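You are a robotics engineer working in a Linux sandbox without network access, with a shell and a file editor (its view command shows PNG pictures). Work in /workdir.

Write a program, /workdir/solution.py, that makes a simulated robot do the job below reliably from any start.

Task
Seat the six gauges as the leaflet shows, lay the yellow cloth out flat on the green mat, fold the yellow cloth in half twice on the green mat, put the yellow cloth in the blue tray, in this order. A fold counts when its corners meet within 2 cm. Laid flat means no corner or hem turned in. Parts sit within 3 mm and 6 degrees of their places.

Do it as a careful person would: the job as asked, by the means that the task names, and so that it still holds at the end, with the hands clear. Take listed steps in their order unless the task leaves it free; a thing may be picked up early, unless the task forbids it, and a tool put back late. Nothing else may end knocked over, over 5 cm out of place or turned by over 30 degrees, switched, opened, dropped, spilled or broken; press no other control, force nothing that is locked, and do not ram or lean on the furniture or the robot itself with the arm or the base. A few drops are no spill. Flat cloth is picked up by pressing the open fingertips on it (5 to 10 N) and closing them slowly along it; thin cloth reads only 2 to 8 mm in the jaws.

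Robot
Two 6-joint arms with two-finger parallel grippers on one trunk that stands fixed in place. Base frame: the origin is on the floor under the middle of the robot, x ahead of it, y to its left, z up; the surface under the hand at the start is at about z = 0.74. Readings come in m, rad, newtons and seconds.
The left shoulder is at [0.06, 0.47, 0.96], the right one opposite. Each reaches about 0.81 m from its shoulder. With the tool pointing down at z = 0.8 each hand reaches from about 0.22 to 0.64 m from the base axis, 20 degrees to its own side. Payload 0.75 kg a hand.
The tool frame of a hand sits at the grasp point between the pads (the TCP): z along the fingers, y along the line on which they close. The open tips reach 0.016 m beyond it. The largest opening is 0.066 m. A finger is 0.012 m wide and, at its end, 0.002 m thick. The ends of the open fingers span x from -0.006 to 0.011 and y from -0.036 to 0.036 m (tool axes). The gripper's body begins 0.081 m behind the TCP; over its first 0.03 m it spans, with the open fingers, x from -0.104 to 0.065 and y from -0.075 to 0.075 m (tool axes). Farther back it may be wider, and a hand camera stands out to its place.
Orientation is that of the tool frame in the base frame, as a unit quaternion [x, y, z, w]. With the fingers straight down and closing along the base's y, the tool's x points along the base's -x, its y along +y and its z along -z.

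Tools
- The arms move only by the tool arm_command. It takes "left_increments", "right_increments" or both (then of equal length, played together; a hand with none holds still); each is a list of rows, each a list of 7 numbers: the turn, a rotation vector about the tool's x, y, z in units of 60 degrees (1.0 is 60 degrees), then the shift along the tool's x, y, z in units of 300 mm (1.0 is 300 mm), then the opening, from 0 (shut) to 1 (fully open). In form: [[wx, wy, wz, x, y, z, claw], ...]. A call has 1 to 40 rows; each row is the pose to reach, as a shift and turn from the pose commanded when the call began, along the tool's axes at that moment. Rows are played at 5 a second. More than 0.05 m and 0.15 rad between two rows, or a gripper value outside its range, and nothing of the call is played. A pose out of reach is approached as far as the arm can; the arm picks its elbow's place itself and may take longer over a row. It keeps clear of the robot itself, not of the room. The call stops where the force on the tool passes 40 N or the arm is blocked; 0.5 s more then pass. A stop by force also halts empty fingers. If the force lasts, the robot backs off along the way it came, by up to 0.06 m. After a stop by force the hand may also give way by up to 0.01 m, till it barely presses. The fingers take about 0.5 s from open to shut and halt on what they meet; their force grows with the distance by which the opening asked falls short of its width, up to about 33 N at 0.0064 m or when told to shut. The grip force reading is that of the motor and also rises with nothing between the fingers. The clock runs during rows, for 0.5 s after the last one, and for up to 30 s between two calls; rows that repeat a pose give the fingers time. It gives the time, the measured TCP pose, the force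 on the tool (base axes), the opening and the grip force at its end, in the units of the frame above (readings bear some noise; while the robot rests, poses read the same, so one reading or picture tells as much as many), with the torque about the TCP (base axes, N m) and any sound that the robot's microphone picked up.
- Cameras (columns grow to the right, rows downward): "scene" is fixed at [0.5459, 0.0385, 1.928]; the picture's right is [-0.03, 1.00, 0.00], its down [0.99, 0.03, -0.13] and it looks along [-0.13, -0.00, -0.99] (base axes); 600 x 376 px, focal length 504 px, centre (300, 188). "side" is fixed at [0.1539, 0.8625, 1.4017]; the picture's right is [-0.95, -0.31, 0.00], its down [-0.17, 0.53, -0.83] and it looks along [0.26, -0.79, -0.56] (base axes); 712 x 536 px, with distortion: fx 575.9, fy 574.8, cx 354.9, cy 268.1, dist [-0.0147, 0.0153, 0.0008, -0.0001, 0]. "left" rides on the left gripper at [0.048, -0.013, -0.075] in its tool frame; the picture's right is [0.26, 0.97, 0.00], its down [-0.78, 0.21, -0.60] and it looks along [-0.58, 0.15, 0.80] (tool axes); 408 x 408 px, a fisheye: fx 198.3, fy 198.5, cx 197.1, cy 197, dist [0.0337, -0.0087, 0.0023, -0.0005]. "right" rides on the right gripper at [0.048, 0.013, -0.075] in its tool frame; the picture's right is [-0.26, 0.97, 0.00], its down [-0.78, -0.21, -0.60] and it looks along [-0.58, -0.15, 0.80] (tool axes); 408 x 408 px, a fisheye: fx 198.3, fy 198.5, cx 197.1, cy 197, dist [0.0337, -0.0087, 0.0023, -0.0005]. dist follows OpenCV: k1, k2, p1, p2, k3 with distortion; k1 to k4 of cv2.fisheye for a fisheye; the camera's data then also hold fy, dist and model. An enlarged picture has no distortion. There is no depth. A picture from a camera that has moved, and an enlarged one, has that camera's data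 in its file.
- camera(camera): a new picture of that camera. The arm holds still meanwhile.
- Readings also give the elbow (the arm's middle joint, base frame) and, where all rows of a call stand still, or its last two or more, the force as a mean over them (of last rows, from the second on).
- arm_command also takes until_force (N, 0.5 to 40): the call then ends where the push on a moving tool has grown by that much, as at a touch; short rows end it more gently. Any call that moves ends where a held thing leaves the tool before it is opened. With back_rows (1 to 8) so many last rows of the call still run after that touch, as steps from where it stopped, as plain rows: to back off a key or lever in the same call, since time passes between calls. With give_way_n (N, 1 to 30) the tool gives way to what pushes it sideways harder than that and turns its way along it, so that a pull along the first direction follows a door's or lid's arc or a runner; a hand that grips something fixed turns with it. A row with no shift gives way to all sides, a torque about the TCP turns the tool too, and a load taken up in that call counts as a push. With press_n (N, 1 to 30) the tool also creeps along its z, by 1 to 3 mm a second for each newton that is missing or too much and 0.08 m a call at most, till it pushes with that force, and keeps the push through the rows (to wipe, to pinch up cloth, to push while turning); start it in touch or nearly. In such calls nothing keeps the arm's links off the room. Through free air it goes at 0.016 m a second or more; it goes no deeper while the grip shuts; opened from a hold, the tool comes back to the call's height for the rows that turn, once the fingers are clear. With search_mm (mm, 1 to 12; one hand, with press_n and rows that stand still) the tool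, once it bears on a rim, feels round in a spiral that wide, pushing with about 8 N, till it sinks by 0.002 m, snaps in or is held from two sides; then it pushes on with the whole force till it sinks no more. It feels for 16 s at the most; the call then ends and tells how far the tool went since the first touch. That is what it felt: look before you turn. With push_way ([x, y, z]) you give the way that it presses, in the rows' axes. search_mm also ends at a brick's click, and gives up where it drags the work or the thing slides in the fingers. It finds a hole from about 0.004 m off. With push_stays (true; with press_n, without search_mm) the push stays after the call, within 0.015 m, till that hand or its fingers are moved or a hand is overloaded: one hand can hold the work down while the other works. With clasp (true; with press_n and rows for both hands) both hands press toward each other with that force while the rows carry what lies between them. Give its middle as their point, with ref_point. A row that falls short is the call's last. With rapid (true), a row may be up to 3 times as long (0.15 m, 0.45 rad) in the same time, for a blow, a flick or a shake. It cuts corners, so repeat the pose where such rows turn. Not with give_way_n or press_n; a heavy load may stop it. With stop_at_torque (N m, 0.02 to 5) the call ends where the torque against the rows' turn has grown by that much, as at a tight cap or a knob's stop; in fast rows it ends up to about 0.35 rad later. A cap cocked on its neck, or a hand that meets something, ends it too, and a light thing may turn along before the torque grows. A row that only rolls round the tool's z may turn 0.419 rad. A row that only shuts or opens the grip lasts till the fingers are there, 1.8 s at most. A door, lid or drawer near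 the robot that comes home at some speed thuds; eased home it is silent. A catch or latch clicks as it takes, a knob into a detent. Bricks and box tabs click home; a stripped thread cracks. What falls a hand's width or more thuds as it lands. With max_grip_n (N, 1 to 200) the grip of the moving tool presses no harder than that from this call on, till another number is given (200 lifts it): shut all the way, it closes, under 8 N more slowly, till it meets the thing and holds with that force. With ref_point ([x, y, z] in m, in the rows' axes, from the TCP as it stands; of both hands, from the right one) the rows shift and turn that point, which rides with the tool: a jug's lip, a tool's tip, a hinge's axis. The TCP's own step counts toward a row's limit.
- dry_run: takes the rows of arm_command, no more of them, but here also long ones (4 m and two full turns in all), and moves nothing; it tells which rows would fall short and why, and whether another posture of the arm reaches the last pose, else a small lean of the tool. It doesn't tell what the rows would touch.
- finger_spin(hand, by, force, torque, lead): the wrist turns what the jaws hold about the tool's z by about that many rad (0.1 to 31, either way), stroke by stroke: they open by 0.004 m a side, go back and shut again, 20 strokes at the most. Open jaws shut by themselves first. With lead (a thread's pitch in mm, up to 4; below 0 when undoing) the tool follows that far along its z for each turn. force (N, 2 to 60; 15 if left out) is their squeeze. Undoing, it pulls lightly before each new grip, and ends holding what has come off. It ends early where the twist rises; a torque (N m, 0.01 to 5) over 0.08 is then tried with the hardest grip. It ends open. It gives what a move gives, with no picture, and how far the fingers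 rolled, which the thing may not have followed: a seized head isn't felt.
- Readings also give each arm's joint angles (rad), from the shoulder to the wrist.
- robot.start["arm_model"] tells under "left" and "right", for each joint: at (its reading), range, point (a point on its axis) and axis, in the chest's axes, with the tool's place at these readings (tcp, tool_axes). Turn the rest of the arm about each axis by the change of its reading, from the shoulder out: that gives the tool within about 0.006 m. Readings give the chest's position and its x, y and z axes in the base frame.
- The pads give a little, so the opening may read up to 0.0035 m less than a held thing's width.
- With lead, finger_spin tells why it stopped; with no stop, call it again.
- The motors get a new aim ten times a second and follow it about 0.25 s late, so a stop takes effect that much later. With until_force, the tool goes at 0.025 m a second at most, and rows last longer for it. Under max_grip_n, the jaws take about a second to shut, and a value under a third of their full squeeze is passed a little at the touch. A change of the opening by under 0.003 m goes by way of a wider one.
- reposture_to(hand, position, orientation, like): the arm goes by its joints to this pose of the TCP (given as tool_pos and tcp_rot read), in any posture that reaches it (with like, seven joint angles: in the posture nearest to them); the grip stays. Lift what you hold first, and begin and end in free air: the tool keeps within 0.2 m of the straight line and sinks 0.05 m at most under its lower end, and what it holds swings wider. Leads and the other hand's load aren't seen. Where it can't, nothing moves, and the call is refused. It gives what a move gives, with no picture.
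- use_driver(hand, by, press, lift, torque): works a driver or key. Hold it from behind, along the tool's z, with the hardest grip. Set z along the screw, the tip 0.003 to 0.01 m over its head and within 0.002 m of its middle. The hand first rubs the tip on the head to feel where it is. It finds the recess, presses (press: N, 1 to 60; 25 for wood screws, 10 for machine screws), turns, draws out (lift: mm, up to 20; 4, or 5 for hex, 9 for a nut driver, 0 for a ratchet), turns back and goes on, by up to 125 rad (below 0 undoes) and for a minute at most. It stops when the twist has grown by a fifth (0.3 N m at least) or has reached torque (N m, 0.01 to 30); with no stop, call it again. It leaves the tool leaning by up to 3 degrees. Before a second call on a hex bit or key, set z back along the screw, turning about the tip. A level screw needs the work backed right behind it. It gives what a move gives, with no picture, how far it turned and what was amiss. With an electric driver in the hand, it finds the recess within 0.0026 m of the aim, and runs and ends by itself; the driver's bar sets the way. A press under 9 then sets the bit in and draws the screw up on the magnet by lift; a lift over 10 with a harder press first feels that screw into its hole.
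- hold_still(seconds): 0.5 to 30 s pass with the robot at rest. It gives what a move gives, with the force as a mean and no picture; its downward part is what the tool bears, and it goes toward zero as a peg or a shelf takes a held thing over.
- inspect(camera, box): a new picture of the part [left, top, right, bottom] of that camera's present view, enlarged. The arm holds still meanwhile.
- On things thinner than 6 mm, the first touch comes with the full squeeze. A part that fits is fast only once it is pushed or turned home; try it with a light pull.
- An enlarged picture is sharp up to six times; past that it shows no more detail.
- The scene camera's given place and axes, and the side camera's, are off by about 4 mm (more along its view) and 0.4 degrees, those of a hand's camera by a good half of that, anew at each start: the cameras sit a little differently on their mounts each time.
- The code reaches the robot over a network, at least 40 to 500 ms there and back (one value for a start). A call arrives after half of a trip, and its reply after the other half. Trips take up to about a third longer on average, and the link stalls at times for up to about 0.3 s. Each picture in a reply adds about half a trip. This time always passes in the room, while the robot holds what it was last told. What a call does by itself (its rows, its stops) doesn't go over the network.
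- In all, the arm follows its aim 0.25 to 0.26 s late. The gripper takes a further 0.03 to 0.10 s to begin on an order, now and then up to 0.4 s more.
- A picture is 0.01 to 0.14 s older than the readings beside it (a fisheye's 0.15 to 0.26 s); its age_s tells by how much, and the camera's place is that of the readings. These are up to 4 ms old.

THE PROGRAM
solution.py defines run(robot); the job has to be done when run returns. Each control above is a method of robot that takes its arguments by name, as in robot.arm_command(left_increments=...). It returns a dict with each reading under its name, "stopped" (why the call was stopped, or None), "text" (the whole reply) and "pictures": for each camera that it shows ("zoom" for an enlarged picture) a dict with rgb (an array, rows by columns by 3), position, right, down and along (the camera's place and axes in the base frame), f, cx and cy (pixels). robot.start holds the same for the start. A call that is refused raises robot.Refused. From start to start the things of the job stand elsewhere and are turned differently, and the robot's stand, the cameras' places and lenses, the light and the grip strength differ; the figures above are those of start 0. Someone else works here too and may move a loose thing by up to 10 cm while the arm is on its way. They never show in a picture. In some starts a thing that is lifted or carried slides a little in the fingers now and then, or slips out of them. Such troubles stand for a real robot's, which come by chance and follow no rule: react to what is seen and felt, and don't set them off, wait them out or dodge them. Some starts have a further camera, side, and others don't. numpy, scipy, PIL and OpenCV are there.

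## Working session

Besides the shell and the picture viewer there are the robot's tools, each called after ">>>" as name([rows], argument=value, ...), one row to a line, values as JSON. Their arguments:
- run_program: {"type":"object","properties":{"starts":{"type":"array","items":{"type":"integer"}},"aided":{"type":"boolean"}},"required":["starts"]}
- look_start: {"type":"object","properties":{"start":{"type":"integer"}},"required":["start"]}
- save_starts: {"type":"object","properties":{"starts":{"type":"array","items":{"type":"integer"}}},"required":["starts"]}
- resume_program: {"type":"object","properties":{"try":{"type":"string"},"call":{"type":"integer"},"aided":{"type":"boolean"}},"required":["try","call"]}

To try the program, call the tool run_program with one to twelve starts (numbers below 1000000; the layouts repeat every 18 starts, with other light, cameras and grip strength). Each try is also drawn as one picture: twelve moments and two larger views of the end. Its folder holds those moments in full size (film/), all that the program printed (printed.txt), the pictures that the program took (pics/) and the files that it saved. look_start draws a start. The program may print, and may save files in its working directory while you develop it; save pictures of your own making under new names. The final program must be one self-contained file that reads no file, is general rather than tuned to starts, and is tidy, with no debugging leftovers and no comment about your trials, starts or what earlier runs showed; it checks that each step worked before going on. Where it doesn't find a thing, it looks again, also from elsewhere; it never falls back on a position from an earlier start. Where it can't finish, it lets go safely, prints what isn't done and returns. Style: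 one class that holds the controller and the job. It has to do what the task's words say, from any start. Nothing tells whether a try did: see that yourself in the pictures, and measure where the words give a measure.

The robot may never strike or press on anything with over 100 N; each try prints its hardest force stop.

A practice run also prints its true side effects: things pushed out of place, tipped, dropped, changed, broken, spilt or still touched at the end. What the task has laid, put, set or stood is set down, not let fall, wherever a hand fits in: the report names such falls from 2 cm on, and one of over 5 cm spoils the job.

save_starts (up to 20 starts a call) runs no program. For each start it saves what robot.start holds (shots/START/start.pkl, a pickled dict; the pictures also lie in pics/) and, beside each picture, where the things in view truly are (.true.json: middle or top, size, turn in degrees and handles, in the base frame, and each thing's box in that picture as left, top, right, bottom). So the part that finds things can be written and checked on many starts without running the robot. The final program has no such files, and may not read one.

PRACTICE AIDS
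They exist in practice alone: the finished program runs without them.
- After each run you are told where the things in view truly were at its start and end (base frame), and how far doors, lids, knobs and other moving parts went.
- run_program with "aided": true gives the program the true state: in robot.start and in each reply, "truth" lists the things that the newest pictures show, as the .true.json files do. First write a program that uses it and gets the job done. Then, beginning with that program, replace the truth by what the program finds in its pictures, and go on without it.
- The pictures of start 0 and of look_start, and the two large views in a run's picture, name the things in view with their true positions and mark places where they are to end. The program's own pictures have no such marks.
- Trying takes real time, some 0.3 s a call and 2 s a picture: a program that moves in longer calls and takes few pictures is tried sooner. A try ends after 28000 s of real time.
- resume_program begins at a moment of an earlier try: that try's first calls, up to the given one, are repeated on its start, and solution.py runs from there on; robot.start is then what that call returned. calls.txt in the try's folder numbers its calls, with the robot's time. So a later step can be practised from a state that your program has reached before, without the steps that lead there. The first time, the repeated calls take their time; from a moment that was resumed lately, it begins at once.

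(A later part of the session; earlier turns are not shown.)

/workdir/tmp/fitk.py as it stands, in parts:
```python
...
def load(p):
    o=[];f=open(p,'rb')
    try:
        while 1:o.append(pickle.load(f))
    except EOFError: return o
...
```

```bash
cd /workdir && cat src/p5_cloth.py src/dbg.py build.py go.sh gl.sh lg.sh; cat exp/e11.py exp/e12.py; cat exp/common.py
```

```text
#BEGIN CONSTANTS
CLOTH_SIDE = 0.30
PINCH_OPENING = 0.05
HELD_CLOTH = 0.0009
CORNER_WEIGHTS = [1, -1, -1, -1, -1, -1, -1, 0]
#END CONSTANTS
    # ---------------------------------------------------------------- seeing the cloth

    def cloth_mask(self, image, points):
        red, yellow, light = self.tints(image)
        sure = (yellow > 0.6) & (red > 0.05) & (red < 0.45) & (light > 3.3)
        likely = sure | (self.on_mat(points, 0.006) & (red > -0.1) & (yellow > 0.2))
        sure = largest_blob(cv2.morphologyEx(sure.astype(np.uint8), cv2.MORPH_OPEN, disc(2)))
        labels = ndimage.label(cv2.morphologyEx(likely.astype(np.uint8), cv2.MORPH_OPEN, disc(1)))[0]
        return ndimage.binary_fill_holes(np.isin(labels, labels[sure]) & (labels > 0))

    def look_at_cloth(self):
        """The cloth from above, with both hands out of the way."""
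        self.park(*HANDS)
        frame = self.take("scene")
        points = self.plane(MAP_ORIGIN, np.array(MAP_SHAPE) // 3, MAT_Z, 3 * MAP_STEP)
        near = np.abs(points[..., :2] - self.mat - [-0.03, -0.15]) < [0.26, 0.5]
        mask = self.cloth_mask(self.mosaic([frame], points) * near.all(-1, keepdims=True), points)
        if mask.sum() * (3 * MAP_STEP) ** 2 < 0.004:
            raise Trouble("the yellow cloth is not in view")
        low, high = points[mask][:, :2].min(0) - 0.03, points[mask][:, :2].max(0) + 0.03
        points = self.plane(low, ((high - low) / MAP_STEP).astype(int), MAT_Z + 0.002)
        tiles = self.take_tiles(low + 0.02, high - 0.02)
        image = self.mosaic([frame] + tiles, points)
        cloth = {"image": image, "origin": low, "mask": self.cloth_mask(image, points)}
        cloth["outline"] = low + MAP_STEP * outline_of(cloth["mask"])
        cloth["middle"] = points[cloth["mask"]][:, :2].mean(0)
        cloth["area"] = cloth["mask"].sum() * MAP_STEP ** 2
        self.dump("cloth", cloth=cloth, truth=self.truth("yellow cloth"), mat=self.mat)  #dbg
        return cloth

    @staticmethod
    def smooth_outline(mask):
        """A mask's outline in cells, anticlockwise and evenly spaced."""
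        outline = ndimage.gaussian_filter1d(outline_of(mask), 1.0, axis=0, mode="wrap")
        if (outline[:, 0] * np.roll(outline[:, 1], -1) - outline[:, 1] * np.roll(outline[:, 0], -1)).sum() < 0:
            outline = outline[::-1]
        outline = np.vstack([outline, outline[:1]])
        run = np.r_[0, np.cumsum(length(np.diff(outline, axis=0)))]
        return np.stack([np.interp(np.arange(0, run[-1] - 0.5), run, column) for column in outline.T], 1)

    def find_tips(self, cloth):
        """The points of the cloth's outline, each with the odds that it is one of the cloth's own corners."""
        outline = self.smooth_outline(cloth["mask"])
        red, _, light = self.tints(cloth["image"], 1.0)
        inside = cv2.erode(cloth["mask"].astype(np.uint8), disc(6)) > 0
        stripes = np.clip(red - np.median(red[cloth["mask"]]) - 0.03, 0, 0.05) / 0.05
        creases = length(np.stack(np.gradient(blur(light, 1.0)), -1))

        def bend(reach):
            ahead, behind = np.roll(outline, -reach, 0) - outline, outline - np.roll(outline, reach, 0)
            return np.degrees(np.arctan2(behind[:, 0] * ahead[:, 1] - behind[:, 1] * ahead[:, 0], (ahead * behind).sum(1)))

        bends = {reach: bend(reach) for reach in (5, 12, 25, 45)}
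        peak = bends[5] + bends[12] + bends[25]
        cells = np.moveaxis(np.indices(inside.shape), 0, -1)
        tips = []
        for index in np.flatnonzero((peak == ndimage.maximum_filter1d(peak, 41, mode="wrap")) & (peak > 70)):
            tip = outline[index]
            sides = [outline[(index + sign * np.arange(4, 41)) % len(outline)] - tip for sign in (1, -1)]
            ways = [unit(side[20] - side[0]) for side in sides]
            inward = heading(ways[0]) + (heading(ways[1]) - heading(ways[0])) % 360 / 2
            along = (cells - tip) @ np.array([way(inward - 45), way(inward + 45)]).T
            cell = inside & (along.max(-1) < 58) & (along.min(-1) > -10)
            near = cell & (along.max(-1) < 40)
            crooked = sum(np.std(side @ [-straight[1], straight[0]]) for side, straight in zip(sides, ways))
            features = [min(bends[5][index], 75) / 30, abs(bends[12][index] - 88) / 30, max(0, 85 - bends[25][index]) / 30,
                        max(0, bends[25][index] - 95) / 30, np.log(crooked + 0.5),
                        np.sqrt(stripes[cell].mean()) * 5 if cell.any() else 1,
                        np.log(creases[near].mean() * 100 + 0.3) if near.any() else 1, 1.0]
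            tips.append({"at": cloth["origin"] + MAP_STEP * tip, "inward": inward, "sharp": bends[25][index] > 60,
                         "features": features,  #dbg
                         "odds": float(np.dot(features, CORNER_WEIGHTS))})
        return tips

    # ---------------------------------------------------------------- handling the cloth

    def plan_pinch(self, hand, point, across, things):
        """The best way to pinch at a point, closing along one of the headings across: its cost and pose."""
        bearing, best = self.bearing(hand, point), (np.inf, None, None)
        for yaw in bearing + np.arange(-100, 101, 5):
            pitch = self.least_pitch(hand, at(point, MAT_Z + 0.015), yaw, most=42)
            if pitch is None:
                continue
            skew = min(abs(wrap(yaw + 90 - wanted, 180)) + extra for wanted, extra in across)
            cost = skew + 0.3 * pitch + 0.03 * abs(yaw - bearing) + max(0, pitch - 35)
            if cost < best[0]:
                pose = self.tips_to(at(point, self.ground(point)), tool_axes(yaw, pitch))
                if (self.stretch(hand, pose["to"], pose["axes"])[0] > 0.28
                        and self.clearance(pose["to"], pose["axes"], PINCH_OPENING, things) > 0.006):
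                    best = cost, yaw, pose
        return best

    def pinch(self, hand, pose, opening=PINCH_OPENING, lift=0.025):
        """Presses the open fingertips on the cloth and closes them slowly. Returns whether they hold it."""
        self.reach_over(hand, pose["to"] + UP * 0.035, pose["axes"], opening / MAX_OPENING)
        self.locate(hand)
        self.trim(hand)
        self.move(pace=0.012, **{hand: {"to": pose["to"] + UP * 0.005}})
        self.press_down(hand, 6)
        try:
            self.move(rest=0, **{hand: {"claw": 0, "rows": 3}})
        except Trouble:
            self.move(rest=0, **{hand: {"claw": 0}})
        self.lift_off(hand, lift)
        self.log("PINCH", hand, self.opening(hand), self.reading[hand + "_finger_force"])  #dbg
        return self.holds_cloth(hand)

    def holds_cloth(self, hand):
        return self.opening(hand) > HELD_CLOTH

    def trail(self, hand, yaw):
        """Lets the cloth hang from one hand, then draws it out across the mat toward that hand's side."""
        side, route = SIDE[hand], []
        end = 0.15 if hand == "left" else 0.2
        for y, z, x in ((None, 0.95, None), (None, 1.17, None), (-0.14, 1.17, -0.05), (-0.13, 1.08, -0.05),
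                        (-0.03, 0.92, -0.05), (0.08, 0.8, -0.06), (end, 0.765, -0.07)):
            point = self.tips(hand) if y is None else self.mat + [x, y * side]
            point = at(point, z)
            while self.least_pitch(hand, point + UP * 0.012, self.bearing(hand, point), most=85) is None:
                point[:2] -= 0.01 * way(self.bearing(hand, point))
            route.append(self.tips_to(point, self.leaning(hand, point, yaw)))
        self.move(pace=0.035, rest=3, **{hand: route[:3]})
        self.move(pace=0.03, **{hand: route[3:]})
        self.let_go(hand)

    def abreast(self, points, span, yaws):
        """Routes for both hands, side by side, whose middle passes through points."""
        routes = {hand: [] for hand in HANDS}
        for hand, point in itertools.product(HANDS, points):
            point = point + np.array([0, SIDE[hand] * span / 2, 0])
            routes[hand].append(self.tips_to(point, self.leaning(hand, point, yaws[hand])))
        return routes

    def tauten(self, middle, span, yaws):
        """Parts the hands until the cloth between them is taut. Returns the span at which it just is."""
        def measured():
            left, right = (place + axes @ TIPS for place, axes in map(self.pose, HANDS))
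            return left[1] - right[1]

        spans = [measured()]
        while span < CLOTH_SIDE + 0.02:
            span += 0.01
            self.move(**self.abreast([middle], span, yaws))
            spans.append(measured())
            if len(spans) > 2 and spans[-1] - spans[-2] < 0.005 and span - spans[-1] > 0.012:
                return spans[-1]
        return None

    # debugging aids (not in the final build)
    def log(self, *a):
        if not hasattr(self, "_f"):
            import time; self._f = open("log.txt", "w"); self._t = time.time(); self._np = 0; self._calls = []
        import time
        fmt = lambda v: np.array2string(np.asarray(v, float), precision=4 if np.abs(v).max() < 1.5 else 1, suppress_small=True, max_line_width=300).replace("\n", "") if isinstance(v, np.ndarray) and v.size else (f"{v:.4g}" if isinstance(v, (float, np.floating)) else str(v))
        self._f.write(f"[c{self.robot._n} t{self.reading['time_s']:.0f} w{time.time() - self._t:.0f}] " + " ".join(" ".join(fmt(v).split()) for v in a) + "\n"); self._f.flush()

    def trace_call(self, rows, options):
        r = self.reading
        import pickle
        with open("calls.pkl", "ab") as f:
            for h in rows: pickle.dump(dict(h=h, aim=self.inverse(h, *self.aim[h], self.read_joints(h), true=False), q=self.read_joints(h), J=self.forward(h, self.read_joints(h))[2], F=r[h + "_ft_force"], T=r[h + "_torque"], opt=options, stopped=r["stopped"]), f)
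        extra = [l for l in r["text"].split("\n") if not l.startswith(("time_s", "left_", "right_", "chest", "left joints", "right joints", "stops so far"))]
        self.log("  mv", len(next(iter(rows.values()))), *[f"{h[0]}:{np.round(self.pose(h)[0], 3).tolist()} e{np.round((self.pose(h)[0] - self.goal[h][0]) * 1e3, 1).tolist()} F{np.round(r[h + '_ft_force']).astype(int).tolist()} w{self.opening(h) * 1e3:.1f} g{r[h + '_finger_force']}".replace(", ", ",") for h in rows], *([options] if options else []), *extra)

    def trace_picture(self, camera, picture):
        pass

    def dump(self, name, **data):
        import pickle
        self.log("dump", name)
        pickle.dump(data, open(f"d_{self.robot._n:04d}_{name}.pkl", "wb"))

    def save_state(self, name):
        import pickle
        pickle.dump({k: v for k, v in self.__dict__.items() if k not in ("robot", "_f", "_t", "_np", "_calls")}, open(f"state_{name}.pkl", "wb"))
        self.log("STATE", name)

    def truth(self, name):
        for t in self.robot._last.get("truth", []):
            if t["name"] == name: return t

"""build.py [final | experiment.py]"""
import sys,glob,re,os
os.chdir('/workdir')
arg=sys.argv[1] if len(sys.argv)>1 else None
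parts=[open(f).read() for f in sorted(glob.glob('src/p*.py'))]
consts=''; inits=''
for i,p in enumerate(parts):
    m=re.search(r'#BEGIN CONSTANTS\n(.*?)#END CONSTANTS\n',p,re.S)
    if m: consts+='\n'+m.group(1); p=p.replace(m.group(0),'')
    parts[i]=p
src=''.join(parts).replace('#CONSTANTS\n',consts).replace('        #INIT\n',open('src/init.txt').read())
if arg=='final':
    src='\n'.join(l for l in src.split('\n') if '#dbg' not in l).rstrip()+'\n\n\ndef run(robot):\n    Job(robot).run()\n'
    open('solution.py','w').write(src)
else:
    src+=open('src/dbg.py').read()+'''
class Spy:
    def __init__(s,r): s.r=r; s.start=r.start; s.Refused=r.Refused; s._n=0; s._last=r.start
    def __getattr__(s,k):
        def f(**kw):
            s._n+=1; o=getattr(s.r,k)(**kw)
            if 'truth' in o: s._last=o
            return o
        return f
def restore(robot,path):
    import pickle
    j=Job.__new__(Job); j.__dict__.update(pickle.load(open(path,'rb'))); j.robot=Spy(robot)
    j.seated=[BYNAME[g[0]] for g in getattr(j,'seated',[])]
    for k in ('seats','places'): setattr(j,k,{BYNAME[g[0]]:v for g,v in getattr(j,k,{}).items()})
    j.__dict__.setdefault('offset',{h:np.zeros(3) for h in HANDS})
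    return j
BYNAME={g.name:g for g in GAUGES}
import copyreg; copyreg.pickle(Gauge,lambda g:(tuple,(tuple(g),)))
cv2.setNumThreads(1)
'''
    open('dev.py','w').write(src)
    open('solution.py','w').write(src+(open(arg).read() if arg else 'def run(robot):\n    Job(Spy(robot)).run()\n'))
#!/bin/bash
cd /workdir; cat exp/common.py exp/$1.py > tmp/e.py; python3 build.py tmp/e.py; python3 -m py_compile solution.py
#!/bin/bash
W=150 ./lg.sh $1 | grep -E "MISS|SIGHT|SEATED|check|GRIP|plan|TROU|stop" | sed 's/ w[0-9]*\]/]/; s/ l:\[[^]]*\]//' | awk '/MISS/{l=""} {if(l!="")print l; l=$0} END{print l}' | cut -c1-${2:-90}
#!/bin/bash
# lg.sh [start] : log of newest run
cd /workdir; d=$(ls -d runs/*_start${1:-*} | tail -1); cut -c1-${W:-200} $d/log.txt | tr -s ' '
def run(robot):
    j=Job(Spy(robot)); j.log('go'); j.survey(); j.calibrate()
    try: j.seat_gauges(); j.log('DONE')
    except Trouble as e: j.log('TROUBLE end',e)
    j.save_state('end')
def run(robot):
    j=restore(robot,'/workdir/runs/021_start10/state_g0.pkl'); j.log('go')
    for g in GAUGES:
        try: j.seat_gauge(g)
        except Trouble as e:
            j.log('TROUBLE',e); break
TIP=np.array([0.002,0,0.016])
def tcp(p,axes): return np.asarray(p)-axes@TIP
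def corners(j):
    c=j.truth('yellow cloth'); j.log('cloth',c['own_corners'],c['lies_open'],c['top_z']); return np.array(c['own_corners'])
def over(j,r=0.23,c=None,z=0.74):
    c=j.mat if c is None else c
    p=j.take('scene',at(c+r*np.array([[1,1],[1,-1],[-1,1],[-1,-1]]),z)); return p
def side(j,c,r=0.25):
    if 'side' not in j.frames: j.frames['side']=j.wrap_picture(j.robot.start['pictures']['side'] if 'side' in j.robot.start.get('pictures',{}) else j.robot.camera(camera='side')['pictures']['side'],'side')
    px=j.project(j.frames['side'],np.asarray(c)+r*np.array(list(itertools.product([-.6,.6],[-1,1],[-1,1]))))
    return j.enlarge('side',np.clip(px.min(0),0,[690,510]),np.clip(px.max(0),20,[712,536]))

def touch(j,h,force,rows=5):
    j.move(rest=0,options=dict(press_n=force,push_way=(-UP@j.goal[h][1]).tolist()),**{h:dict(rows=rows)})
def liftoff(j,h,lift=0.03):
    j.move(pace=0.012,**{h:dict(by=UP*lift)})
    dz=j.pose(h)[0][2]-j.goal[h][0][2]; j.aim[h]=(j.aim[h][0]+UP*dz,j.aim[h][1])
def pinch(j,h,xy,axes,opening=0.05,force=6,pics=False,rows=3,lift=0.03,z=None,approach=True):
    g=at(xy,j.ground(xy) if z is None else z); c=opening/MAX_OPENING
    if approach: j.move(**{h:[dict(to=tcp(g,axes)+UP*0.14,axes=axes,claw=c),dict(by=-UP*0.11)]})
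    j.settle([h],0.002,0.008,2)
    if approach: j.locate(h)
    j.move(pace=0.012,**{h:dict(to=tcp(g,axes)+UP*0.005)})
    touch(j,h,force)
    if pics: tipzoom(j,h)
    j.move(rest=0,**{h:dict(claw=0,rows=rows)})
    liftoff(j,h,lift)
    if pics: tipzoom(j,h)
def tipgoal(j,h): return j.goal[h][0]+j.goal[h][1]@TIP
def both(j,c,d,pitch=0,yaw=None):
    R={}
    for h in HANDS:
        p=np.asarray(c,float)+[0,SIDE[h]*d/2,0]; A=j.easy_axes(h,p+UP*0.016,None if yaw is None else yaw*SIDE[h],pitch=pitch); R[h]=dict(to=tcp(p,A),axes=A)
    return R
def chain(L): return {h:[l[h] for l in L] for h in L[0]}

def tipzoom(j,h,r=0.045):
    p,A=j.pose(h); return j.take(h,p+(TIP+r*np.array(list(itertools.product([-1,1],[-1.2,1.2],[0]))))@A.T)
def lean_axes(j,h,p,yaw,least=0):
    b=j.bearing(h,p); n=j.least_pitch(h,np.asarray(p)+UP*0.012,b); n=45 if n is None else n
    return tool_axes(b,max(n,least))@turn([0,0,-np.radians(wrap(yaw-b))])
def pair(j,c,d,yaws,least=0):
    R={}
    for h in HANDS:
        p=np.asarray(c,float)+[0,SIDE[h]*d/2,0]; A=lean_axes(j,h,p,yaws[h],least); R[h]=dict(to=tcp(p,A),axes=A)
    return R
def tauten(j,c,d,yaws):
    def gap(): return sum(SIDE[h]*(j.goal[h][0]-j.pose(h)[0])[1] for h in HANDS)
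    j.move(rest=1,**pair(j,c,d+0.008,yaws)); d+=0.008; e0=min(gap(),0.006)
    while d<0.33:
        d+=0.008; j.move(rest=1,**pair(j,c,d,yaws)); e=gap()-e0
        if e>0.009: return d-e-0.003
    return d
```

```bash
cd /workdir && cat exp/e10.py; cat gs.py cl.py tmp/off.py; ls runs | tail -20
```

```text
def true_corners(j,cloth):
    t=j.truth('yellow cloth'); k=np.array(t['own_corners']); out=[]
    O=cloth['outline']
    for i,c in enumerate(k):
        d=length(O-c[:2]); n=d.argmin()
        if d[n]<0.008 and c[2]<0.765:
            a,b=unit(O[(n+22)%len(O)]-O[n]),unit(O[(n-22)%len(O)]-O[n])
            inside=cloth['mask'][tuple(np.clip(((O[n]+0.01*unit(a+b)-cloth['origin'])/MAP_STEP).astype(int),0,np.array(cloth['mask'].shape)-1))]
            if a@b>-0.6 and inside: out.append(dict(i=i,at=O[n],inward=heading(a+b)))
    j.log('cloth',k,t['lies_open'],'area',cloth['area']/0.09,'seen',[c['i'] for c in out])
    return out,k
def lay(j,far,span,yaws,rng):
    m=j.mat; sx=1 if far else -1
    start=rng.choice([0.16,0.19]); pace=rng.choice([0.02,0.035,0.048]); shape=rng.integers(3); slack=rng.choice([0,0.008])
    y=np.clip(0,m[1]-0.035,m[1]+0.02)
    X=lambda u,z: np.array([m[0]-0.025+sx*u,y,z])
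    prof=[((0.01,0.99),(0.08,0.89),(0.19,0.79),(0.25,0.76)),((0.0,1.02),(0.12,0.95),(0.22,0.85),(0.27,0.78)),((0.0,1.0),(0.03,0.9),(0.10,0.79),(0.17,0.76))][shape]
    j.log('LAY far',far,'start',start,'pace',pace,'shape',shape,'slack',slack,'span',span,yaws['left'],yaws['right'])
    j.move(pace=0.03,rest=3,**j.abreast([X(-start,1.06)],span-slack,yaws))
    j.move(pace=pace,rest=1,**j.abreast([X(u-start,z) for u,z in prof]+[X(0.135,0.752)],span-slack,yaws))
    j.let_go(*HANDS)
def run(robot):
    j=Job(Spy(robot)); j.log('go'); j.survey(); j.calibrate(); m=j.mat; rng=np.random.default_rng(int(robot.start['left_tool_pos'][0]*1e5))
    things=[(m+[0.125,-0.335],np.array([0.104,0.104]),0,0.772),(m+[0.075,0.335],np.array([0.056,0.104]),0,0.83)]
    held=(); nlay=0
    for n in range(11):
      try:
        cloth=j.look_at_cloth(); C,k=true_corners(j,cloth); j.save_state(f'n{n}')
        best=None
        for a,b in itertools.permutations(C,2):
            d=a['at']-b['at']
            if (a['i']-b['i'])%2==0 or length(d)<0.12 or d[1]<-0.05: continue
            P={}; cost=0
            for h,c in zip(HANDS,(a,b)):
                p=c['at']+0.017*way(c['inward']); e=[c['inward']+45,c['inward']-45]; e.sort(key=lambda v:abs(wrap(v-heading(d),180)))
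                P[h]=j.plan_pinch(h,p,[(e[1],0),(c['inward']+90,5),(e[0],10)],things); cost+=P[h][0]
            cost+=200*((a['i'] in held)+(b['i'] in held))+abs(wrap(heading(d)-90))
            if np.isfinite(cost) and j.hand_gap([(P[h][2]['to'],P[h][2]['axes']) for h in HANDS])>0.025 and (best is None or cost<best[0]): best=cost,a,b,P
        if best:
            _,a,b,P=best; j.log('TWO',a['i'],b['i'],[round(wrap(P[h][1]-c['inward'],180)) for h,c in zip(HANDS,(a,b))])
            if not j.pinch('left',P['left'][2]): j.let_go('left'); continue
            if not j.pinch('right',P['right'][2]): j.let_go(*HANDS); continue
            edge=heading(a['at']-b['at'])-90; yaws={h:P[h][1]-edge for h in HANDS}
            far=cloth['area']>0.06 and (a['at']+b['at'])[0]/2>cloth['middle'][0]
            c=at(m+[-0.1 if far else 0.02,0],1.06); mid=(j.tips('left')+j.tips('right'))/2
            j.move(pace=0.03,**j.abreast([at((mid+c)/2,0.92),c],0.2,yaws))
            span=j.tauten(c,0.2,yaws) or 0.27
            lay(j,far,span,yaws,rng); held=(a['i'],b['i']); nlay+=1
            if nlay>=6: break
        else:
            opts=[(c['at']+0.017*way(c['inward']),c['inward']+90,0 if c['i'] not in held else 50) for c in C]
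            O=cloth['outline']
            for t in range(0,360,45):
                p=O[(O@way(t)).argmax()]; opts.append((p-0.012*way(t),t,200+rng.uniform(0,50)))
            plans=[(j.plan_pinch(h,p,[(t,0)],things),h,x,i) for i,(p,t,x) in enumerate(opts) for h in HANDS]
            (cost,yaw,pose),h,x,i=min(plans,key=lambda v:0.3*v[0][0]+v[2]); j.log('ONE',h,C[i]['i'] if i<len(C) else None,cost)
            held=(C[i]['i'],) if i<len(C) else ()
            if not j.pinch(h,pose): j.let_go(h); continue
            j.trail(h,yaw)
      except Trouble as e:
        j.log('TROUBLE',e); j.let_go(*HANDS)
    cloth=j.look_at_cloth(); true_corners(j,cloth); j.save_state('end')
import re,glob,sys,numpy as np
rows={}
for f in sorted(glob.glob(f'runs/{sys.argv[1]}*/log.txt')):
    L=[l for l in open(f) if re.search('MISS|SIGHT|plan|check|TROUB',l)]; name=''
    num=lambda l:[float(v) for v in re.findall(r'-?\d+\.?\d*',l.split(']',1)[1])]
    for i,l in enumerate(L):
        if 'plan' in l: name=' '.join(l.split()[4:6]); yaw=np.radians(float(l.split()[-1])); R=np.array([[np.cos(yaw),np.sin(yaw)],[-np.sin(yaw),np.cos(yaw)]])
        if 'MISS' in l:
            tried=i+1<len(L) and 'SIGHT' in L[i+1] and not (i+2<len(L) and 'MISS' in L[i+2])
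            rows.setdefault(name[-4:],[]).append((num(l),[*(R@num(L[i+1])[:2]),num(L[i+1])[2],(R@num(L[i+1])[3:5])[0]] if tried else None,name[:3]))
for k,v in rows.items():
    M=np.array([r[0] for r in v]); print(k,len(v),'miss',M.mean(0).round(1),M.std(0).round(1))
    T=[r for r in v if r[1]]; ok=[r for r in T if r[1][2]<-2 and np.hypot(*r[1][:2])<2.5]; print(' tried',len(T),'ok',len(ok),'in-hole',np.mean([r[1] for r in ok],0).round(1),np.std([r[1] for r in ok],0).round(1),'across at ok',np.round(sorted(r[0][1] for r in ok),1).tolist())
    for r in T:
        if r not in ok: print('  ',r[2],np.round(r[0],1),np.round(r[1],1))
"""cl.py RUN [cols] [w]: sheet of the cloth views of a run, one row a start"""
import sys,glob,pickle,numpy as np,cv2
from PIL import Image
w=int(sys.argv[2]) if len(sys.argv)>2 else 150
rows=[]
for d in sorted(glob.glob(f'/workdir/runs/{sys.argv[1]}*')):
    r=[]
    for f in sorted(glob.glob(d+'/d_*_cloth.pkl')):
        D=pickle.load(open(f,'rb')); c=D['cloth']; im=c['image'].copy()
        if D['truth']:
            for k in D['truth']['own_corners']: cv2.circle(im,tuple(((np.array(k[:2])-c['origin'])[::-1]*1000).astype(int).tolist()),9,(255,0,255),2)
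        T=np.full((440,440,3),60,np.uint8); im=im[:440,:440]; T[:im.shape[0],:im.shape[1]]=im
        T=cv2.resize(T,(w,w),interpolation=cv2.INTER_AREA); cv2.putText(T,d.split('start')[1]+':'+f.split('_')[-2].lstrip('0'),(2,w-4),0,0.4,(255,255,255),1); r.append(T)
    if r: rows.append(r)
n=int(sys.argv[3]) if len(sys.argv)>3 else max(map(len,rows))
rows=[r[i:i+n] for r in rows for i in range(0,len(r),n)]
Image.fromarray(np.vstack([np.hstack(r+[np.zeros((w,w,3),np.uint8)]*(n-len(r))) for r in rows])).save('/workdir/tmp/sheet.png')
import pickle,sys,numpy as np,cv2,json,glob,time
sys.path.insert(0,'/workdir')
from dev import *
from PIL import Image
def blank(quiet=False):
    j=Job.__new__(Job); j.__dict__.update(pickle.load(open('/workdir/runs/019_start1/state_n0.pkl','rb'))); j.seated=[]
    j.log=(lambda *a: 0) if quiet else (lambda *a: print(*[np.round(v,2) if isinstance(v,(np.ndarray,float)) else v for v in a])); j.dump=lambda *a,**k:0; j.robot=type('R',(),{'_last':{}}); return j
def L(f): return pickle.load(open(f,'rb'))
def show(ims,cols,w=None,name='sheet'):
    ims=[np.asarray(i) if np.ndim(i)==3 else np.dstack([np.clip(np.asarray(i,float)*255,0,255).astype(np.uint8)]*3) for i in ims]
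    if w: ims=[cv2.resize(i,(w,int(i.shape[0]*w/i.shape[1])),interpolation=cv2.INTER_AREA if w<i.shape[1] else cv2.INTER_CUBIC) for i in ims]
    H=max(i.shape[0] for i in ims); W=max(i.shape[1] for i in ims); T=np.zeros((H*-(-len(ims)//cols),W*cols,3),np.uint8)
    for n,i in enumerate(ims): T[n//cols*H:n//cols*H+i.shape[0],n%cols*W:n%cols*W+i.shape[1]]=i
    Image.fromarray(T).save(f'/workdir/tmp/{name}.png')
018_start0
019_start1
019_start2
019_start4
019_start5
020_start1
020_start10
020_start5
021_start10
022_start10
023_start10
024_start10
025_start21
025_start23
025_start24
025_start27
025_start30
025_start35
025_start38
025_start44
```

View /workdir/start0/pics/000_side.png

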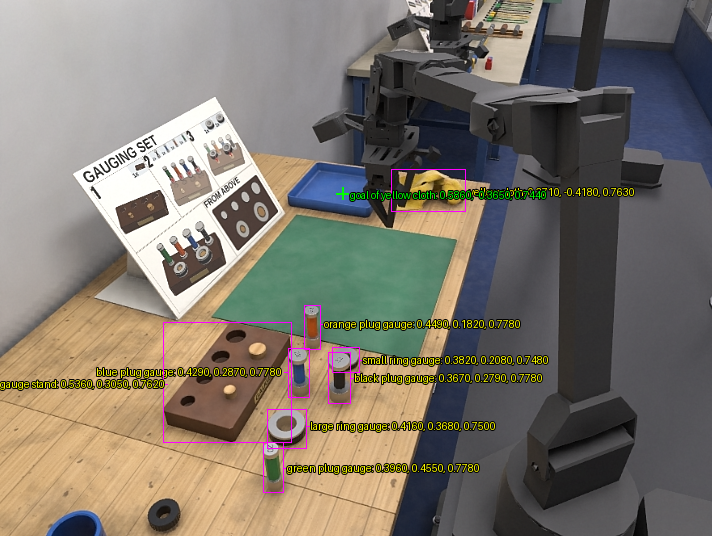

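```bash
cd /workdir && python3 gs.py 025; grep -h TROUBLE runs/025*/log.txt | cut -c1-120 | sed 's/^[^]]*\]//' | sort | uniq -c; cat shots/0/pics/000_scene.true.json | python3 -c "
import json,sys
for t in json.load(sys.stdin): print({k:v for k,v in t.items() if k!='box'})" | cut -c1-330
```

```text
plug 74 miss [-0.  -0.5 -0.5] [1.3 1.2 1.4]
 tried 41 ok 22 in-hole [ 0.3 -0.2 -4.3 -6.4] [0.8 0.3 1.6 0.9] across at ok [-1.3, -1.3, -1.3, -1.3, -1.2, -1.0, -0.6, -0.3, -0.2, -0.2, -0.2, -0.2, -0.1, -0.1, 0.2, 0.2, 0.3, 0.3, 0.4, 0.6, 0.6, 0.7]
   gre [ 1.4 -0.6  2.6] [ 4.5 -0.1 -2.1 -9.6]
   gre [-0.4 -0.4  0.4] [ 4.   0.5 -2.2 -8.2]
   ora [-1.6  0.1 -1.3] [ 2.6 -0.1 -5.  -8. ]
   ora [ 0.2 -0.4  0.7] [ 3.2 -0.5  0.7 -6.2]
   ora [ 0.1 -1.3  0.7] [ 3.9 -0.4  1.4 -7.4]
   blu [-0.1 -0.7  0.7] [ 0.9 -0.3 -2.  -6.9]
   blu [ 0.1 -0.9 -0.3] [ 3.1 -0.6 -0.8 -7.5]
   blu [ 0.2 -0.2  0.7] [ 3.5 -0.3 -1.1 -7.6]
   blu [ 0.5 -1.   0.2] [ 3.2 -0.2 -1.1 -8. ]
   blu [ 0.5 -1.   0.8] [ 3.6 -0.6 -0.9 -8. ]
   gre [ 0.2  0.2 -2.6] [ 3.2 -1.9 -5.  -8.6]
   ora [ 0.4  0.5 -2.1] [ 2.  -0.2 -1.8 -7.4]
   ora [ 1.1  0.5 -1.5] [  4.6   0.3  -1.3 -10.6]
   gre [-0.2  0.3 -1.6] [ 3.4  0.8 -4.8 -8.2]
   ora [-0.2 -0.8  0.1] [ 3.4 -0.6 -0.6 -6.2]
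   gre [ 0.5  0.3 -0.4] [ 3.4  1.2 -6.5 -8.3]
   ora [-0.   0.3 -0.4] [ 2.5  0.2 -0.3 -7.2]
   bla [-0.  -0.5  0.1] [ 3.1 -0.  -0.5 -7.4]
   bla [-0.1  0.1 -1.4] [ 0.5 -0.4 -1.7 -6.1]
ring 39 miss [-0.3  0.  -0.6] [1.1 1.1 1.6]
 tried 10 ok 4 in-hole [-0.3 -0.2 -4.4  6.8] [0.3 0.3 1.1 0.9] across at ok [-0.3, -0.2, 0.2, 0.3]
   sma [-1.   0.2 -1.4] [ 2.5 -0.3 -1.5  7.5]
   sma [-0.4 -0.  -0.2] [ 2.6 -0.3 -0.8  5.5]
   sma [ 0.1 -1.2  1. ] [ 2.8 -0.8 -0.9  6.4]
   sma [ 0.8 -0.3  0.6] [ 3.2 -0.7 -0.8  5.3]
   sma [ 1.6  0.3 -1.1] [ 2.4 -1.1 -0.6  5.6]
   sma [-1.1 -0.5 -1.6] [ 2.7 -0.9 -1.1  7.9]
      6  TROUBLE end not all gauges could be seated
     29  TROUBLE the gauge stand is no longer where it stood
      1  TROUBLE the green plug gauge does not sit in its place
     14  TROUBLE the green plug gauge is not in view
      4  TROUBLE the small ring gauge is no longer where it stoodTraceback (most recent call last):
  File "<string>", line 3, in <module>
    for t in json.load(sys.stdin): print({k:v for k,v in t.items() if k!='box'})
                                                         ^^^^^^^
AttributeError: 'str' object has no attribute 'items'
```

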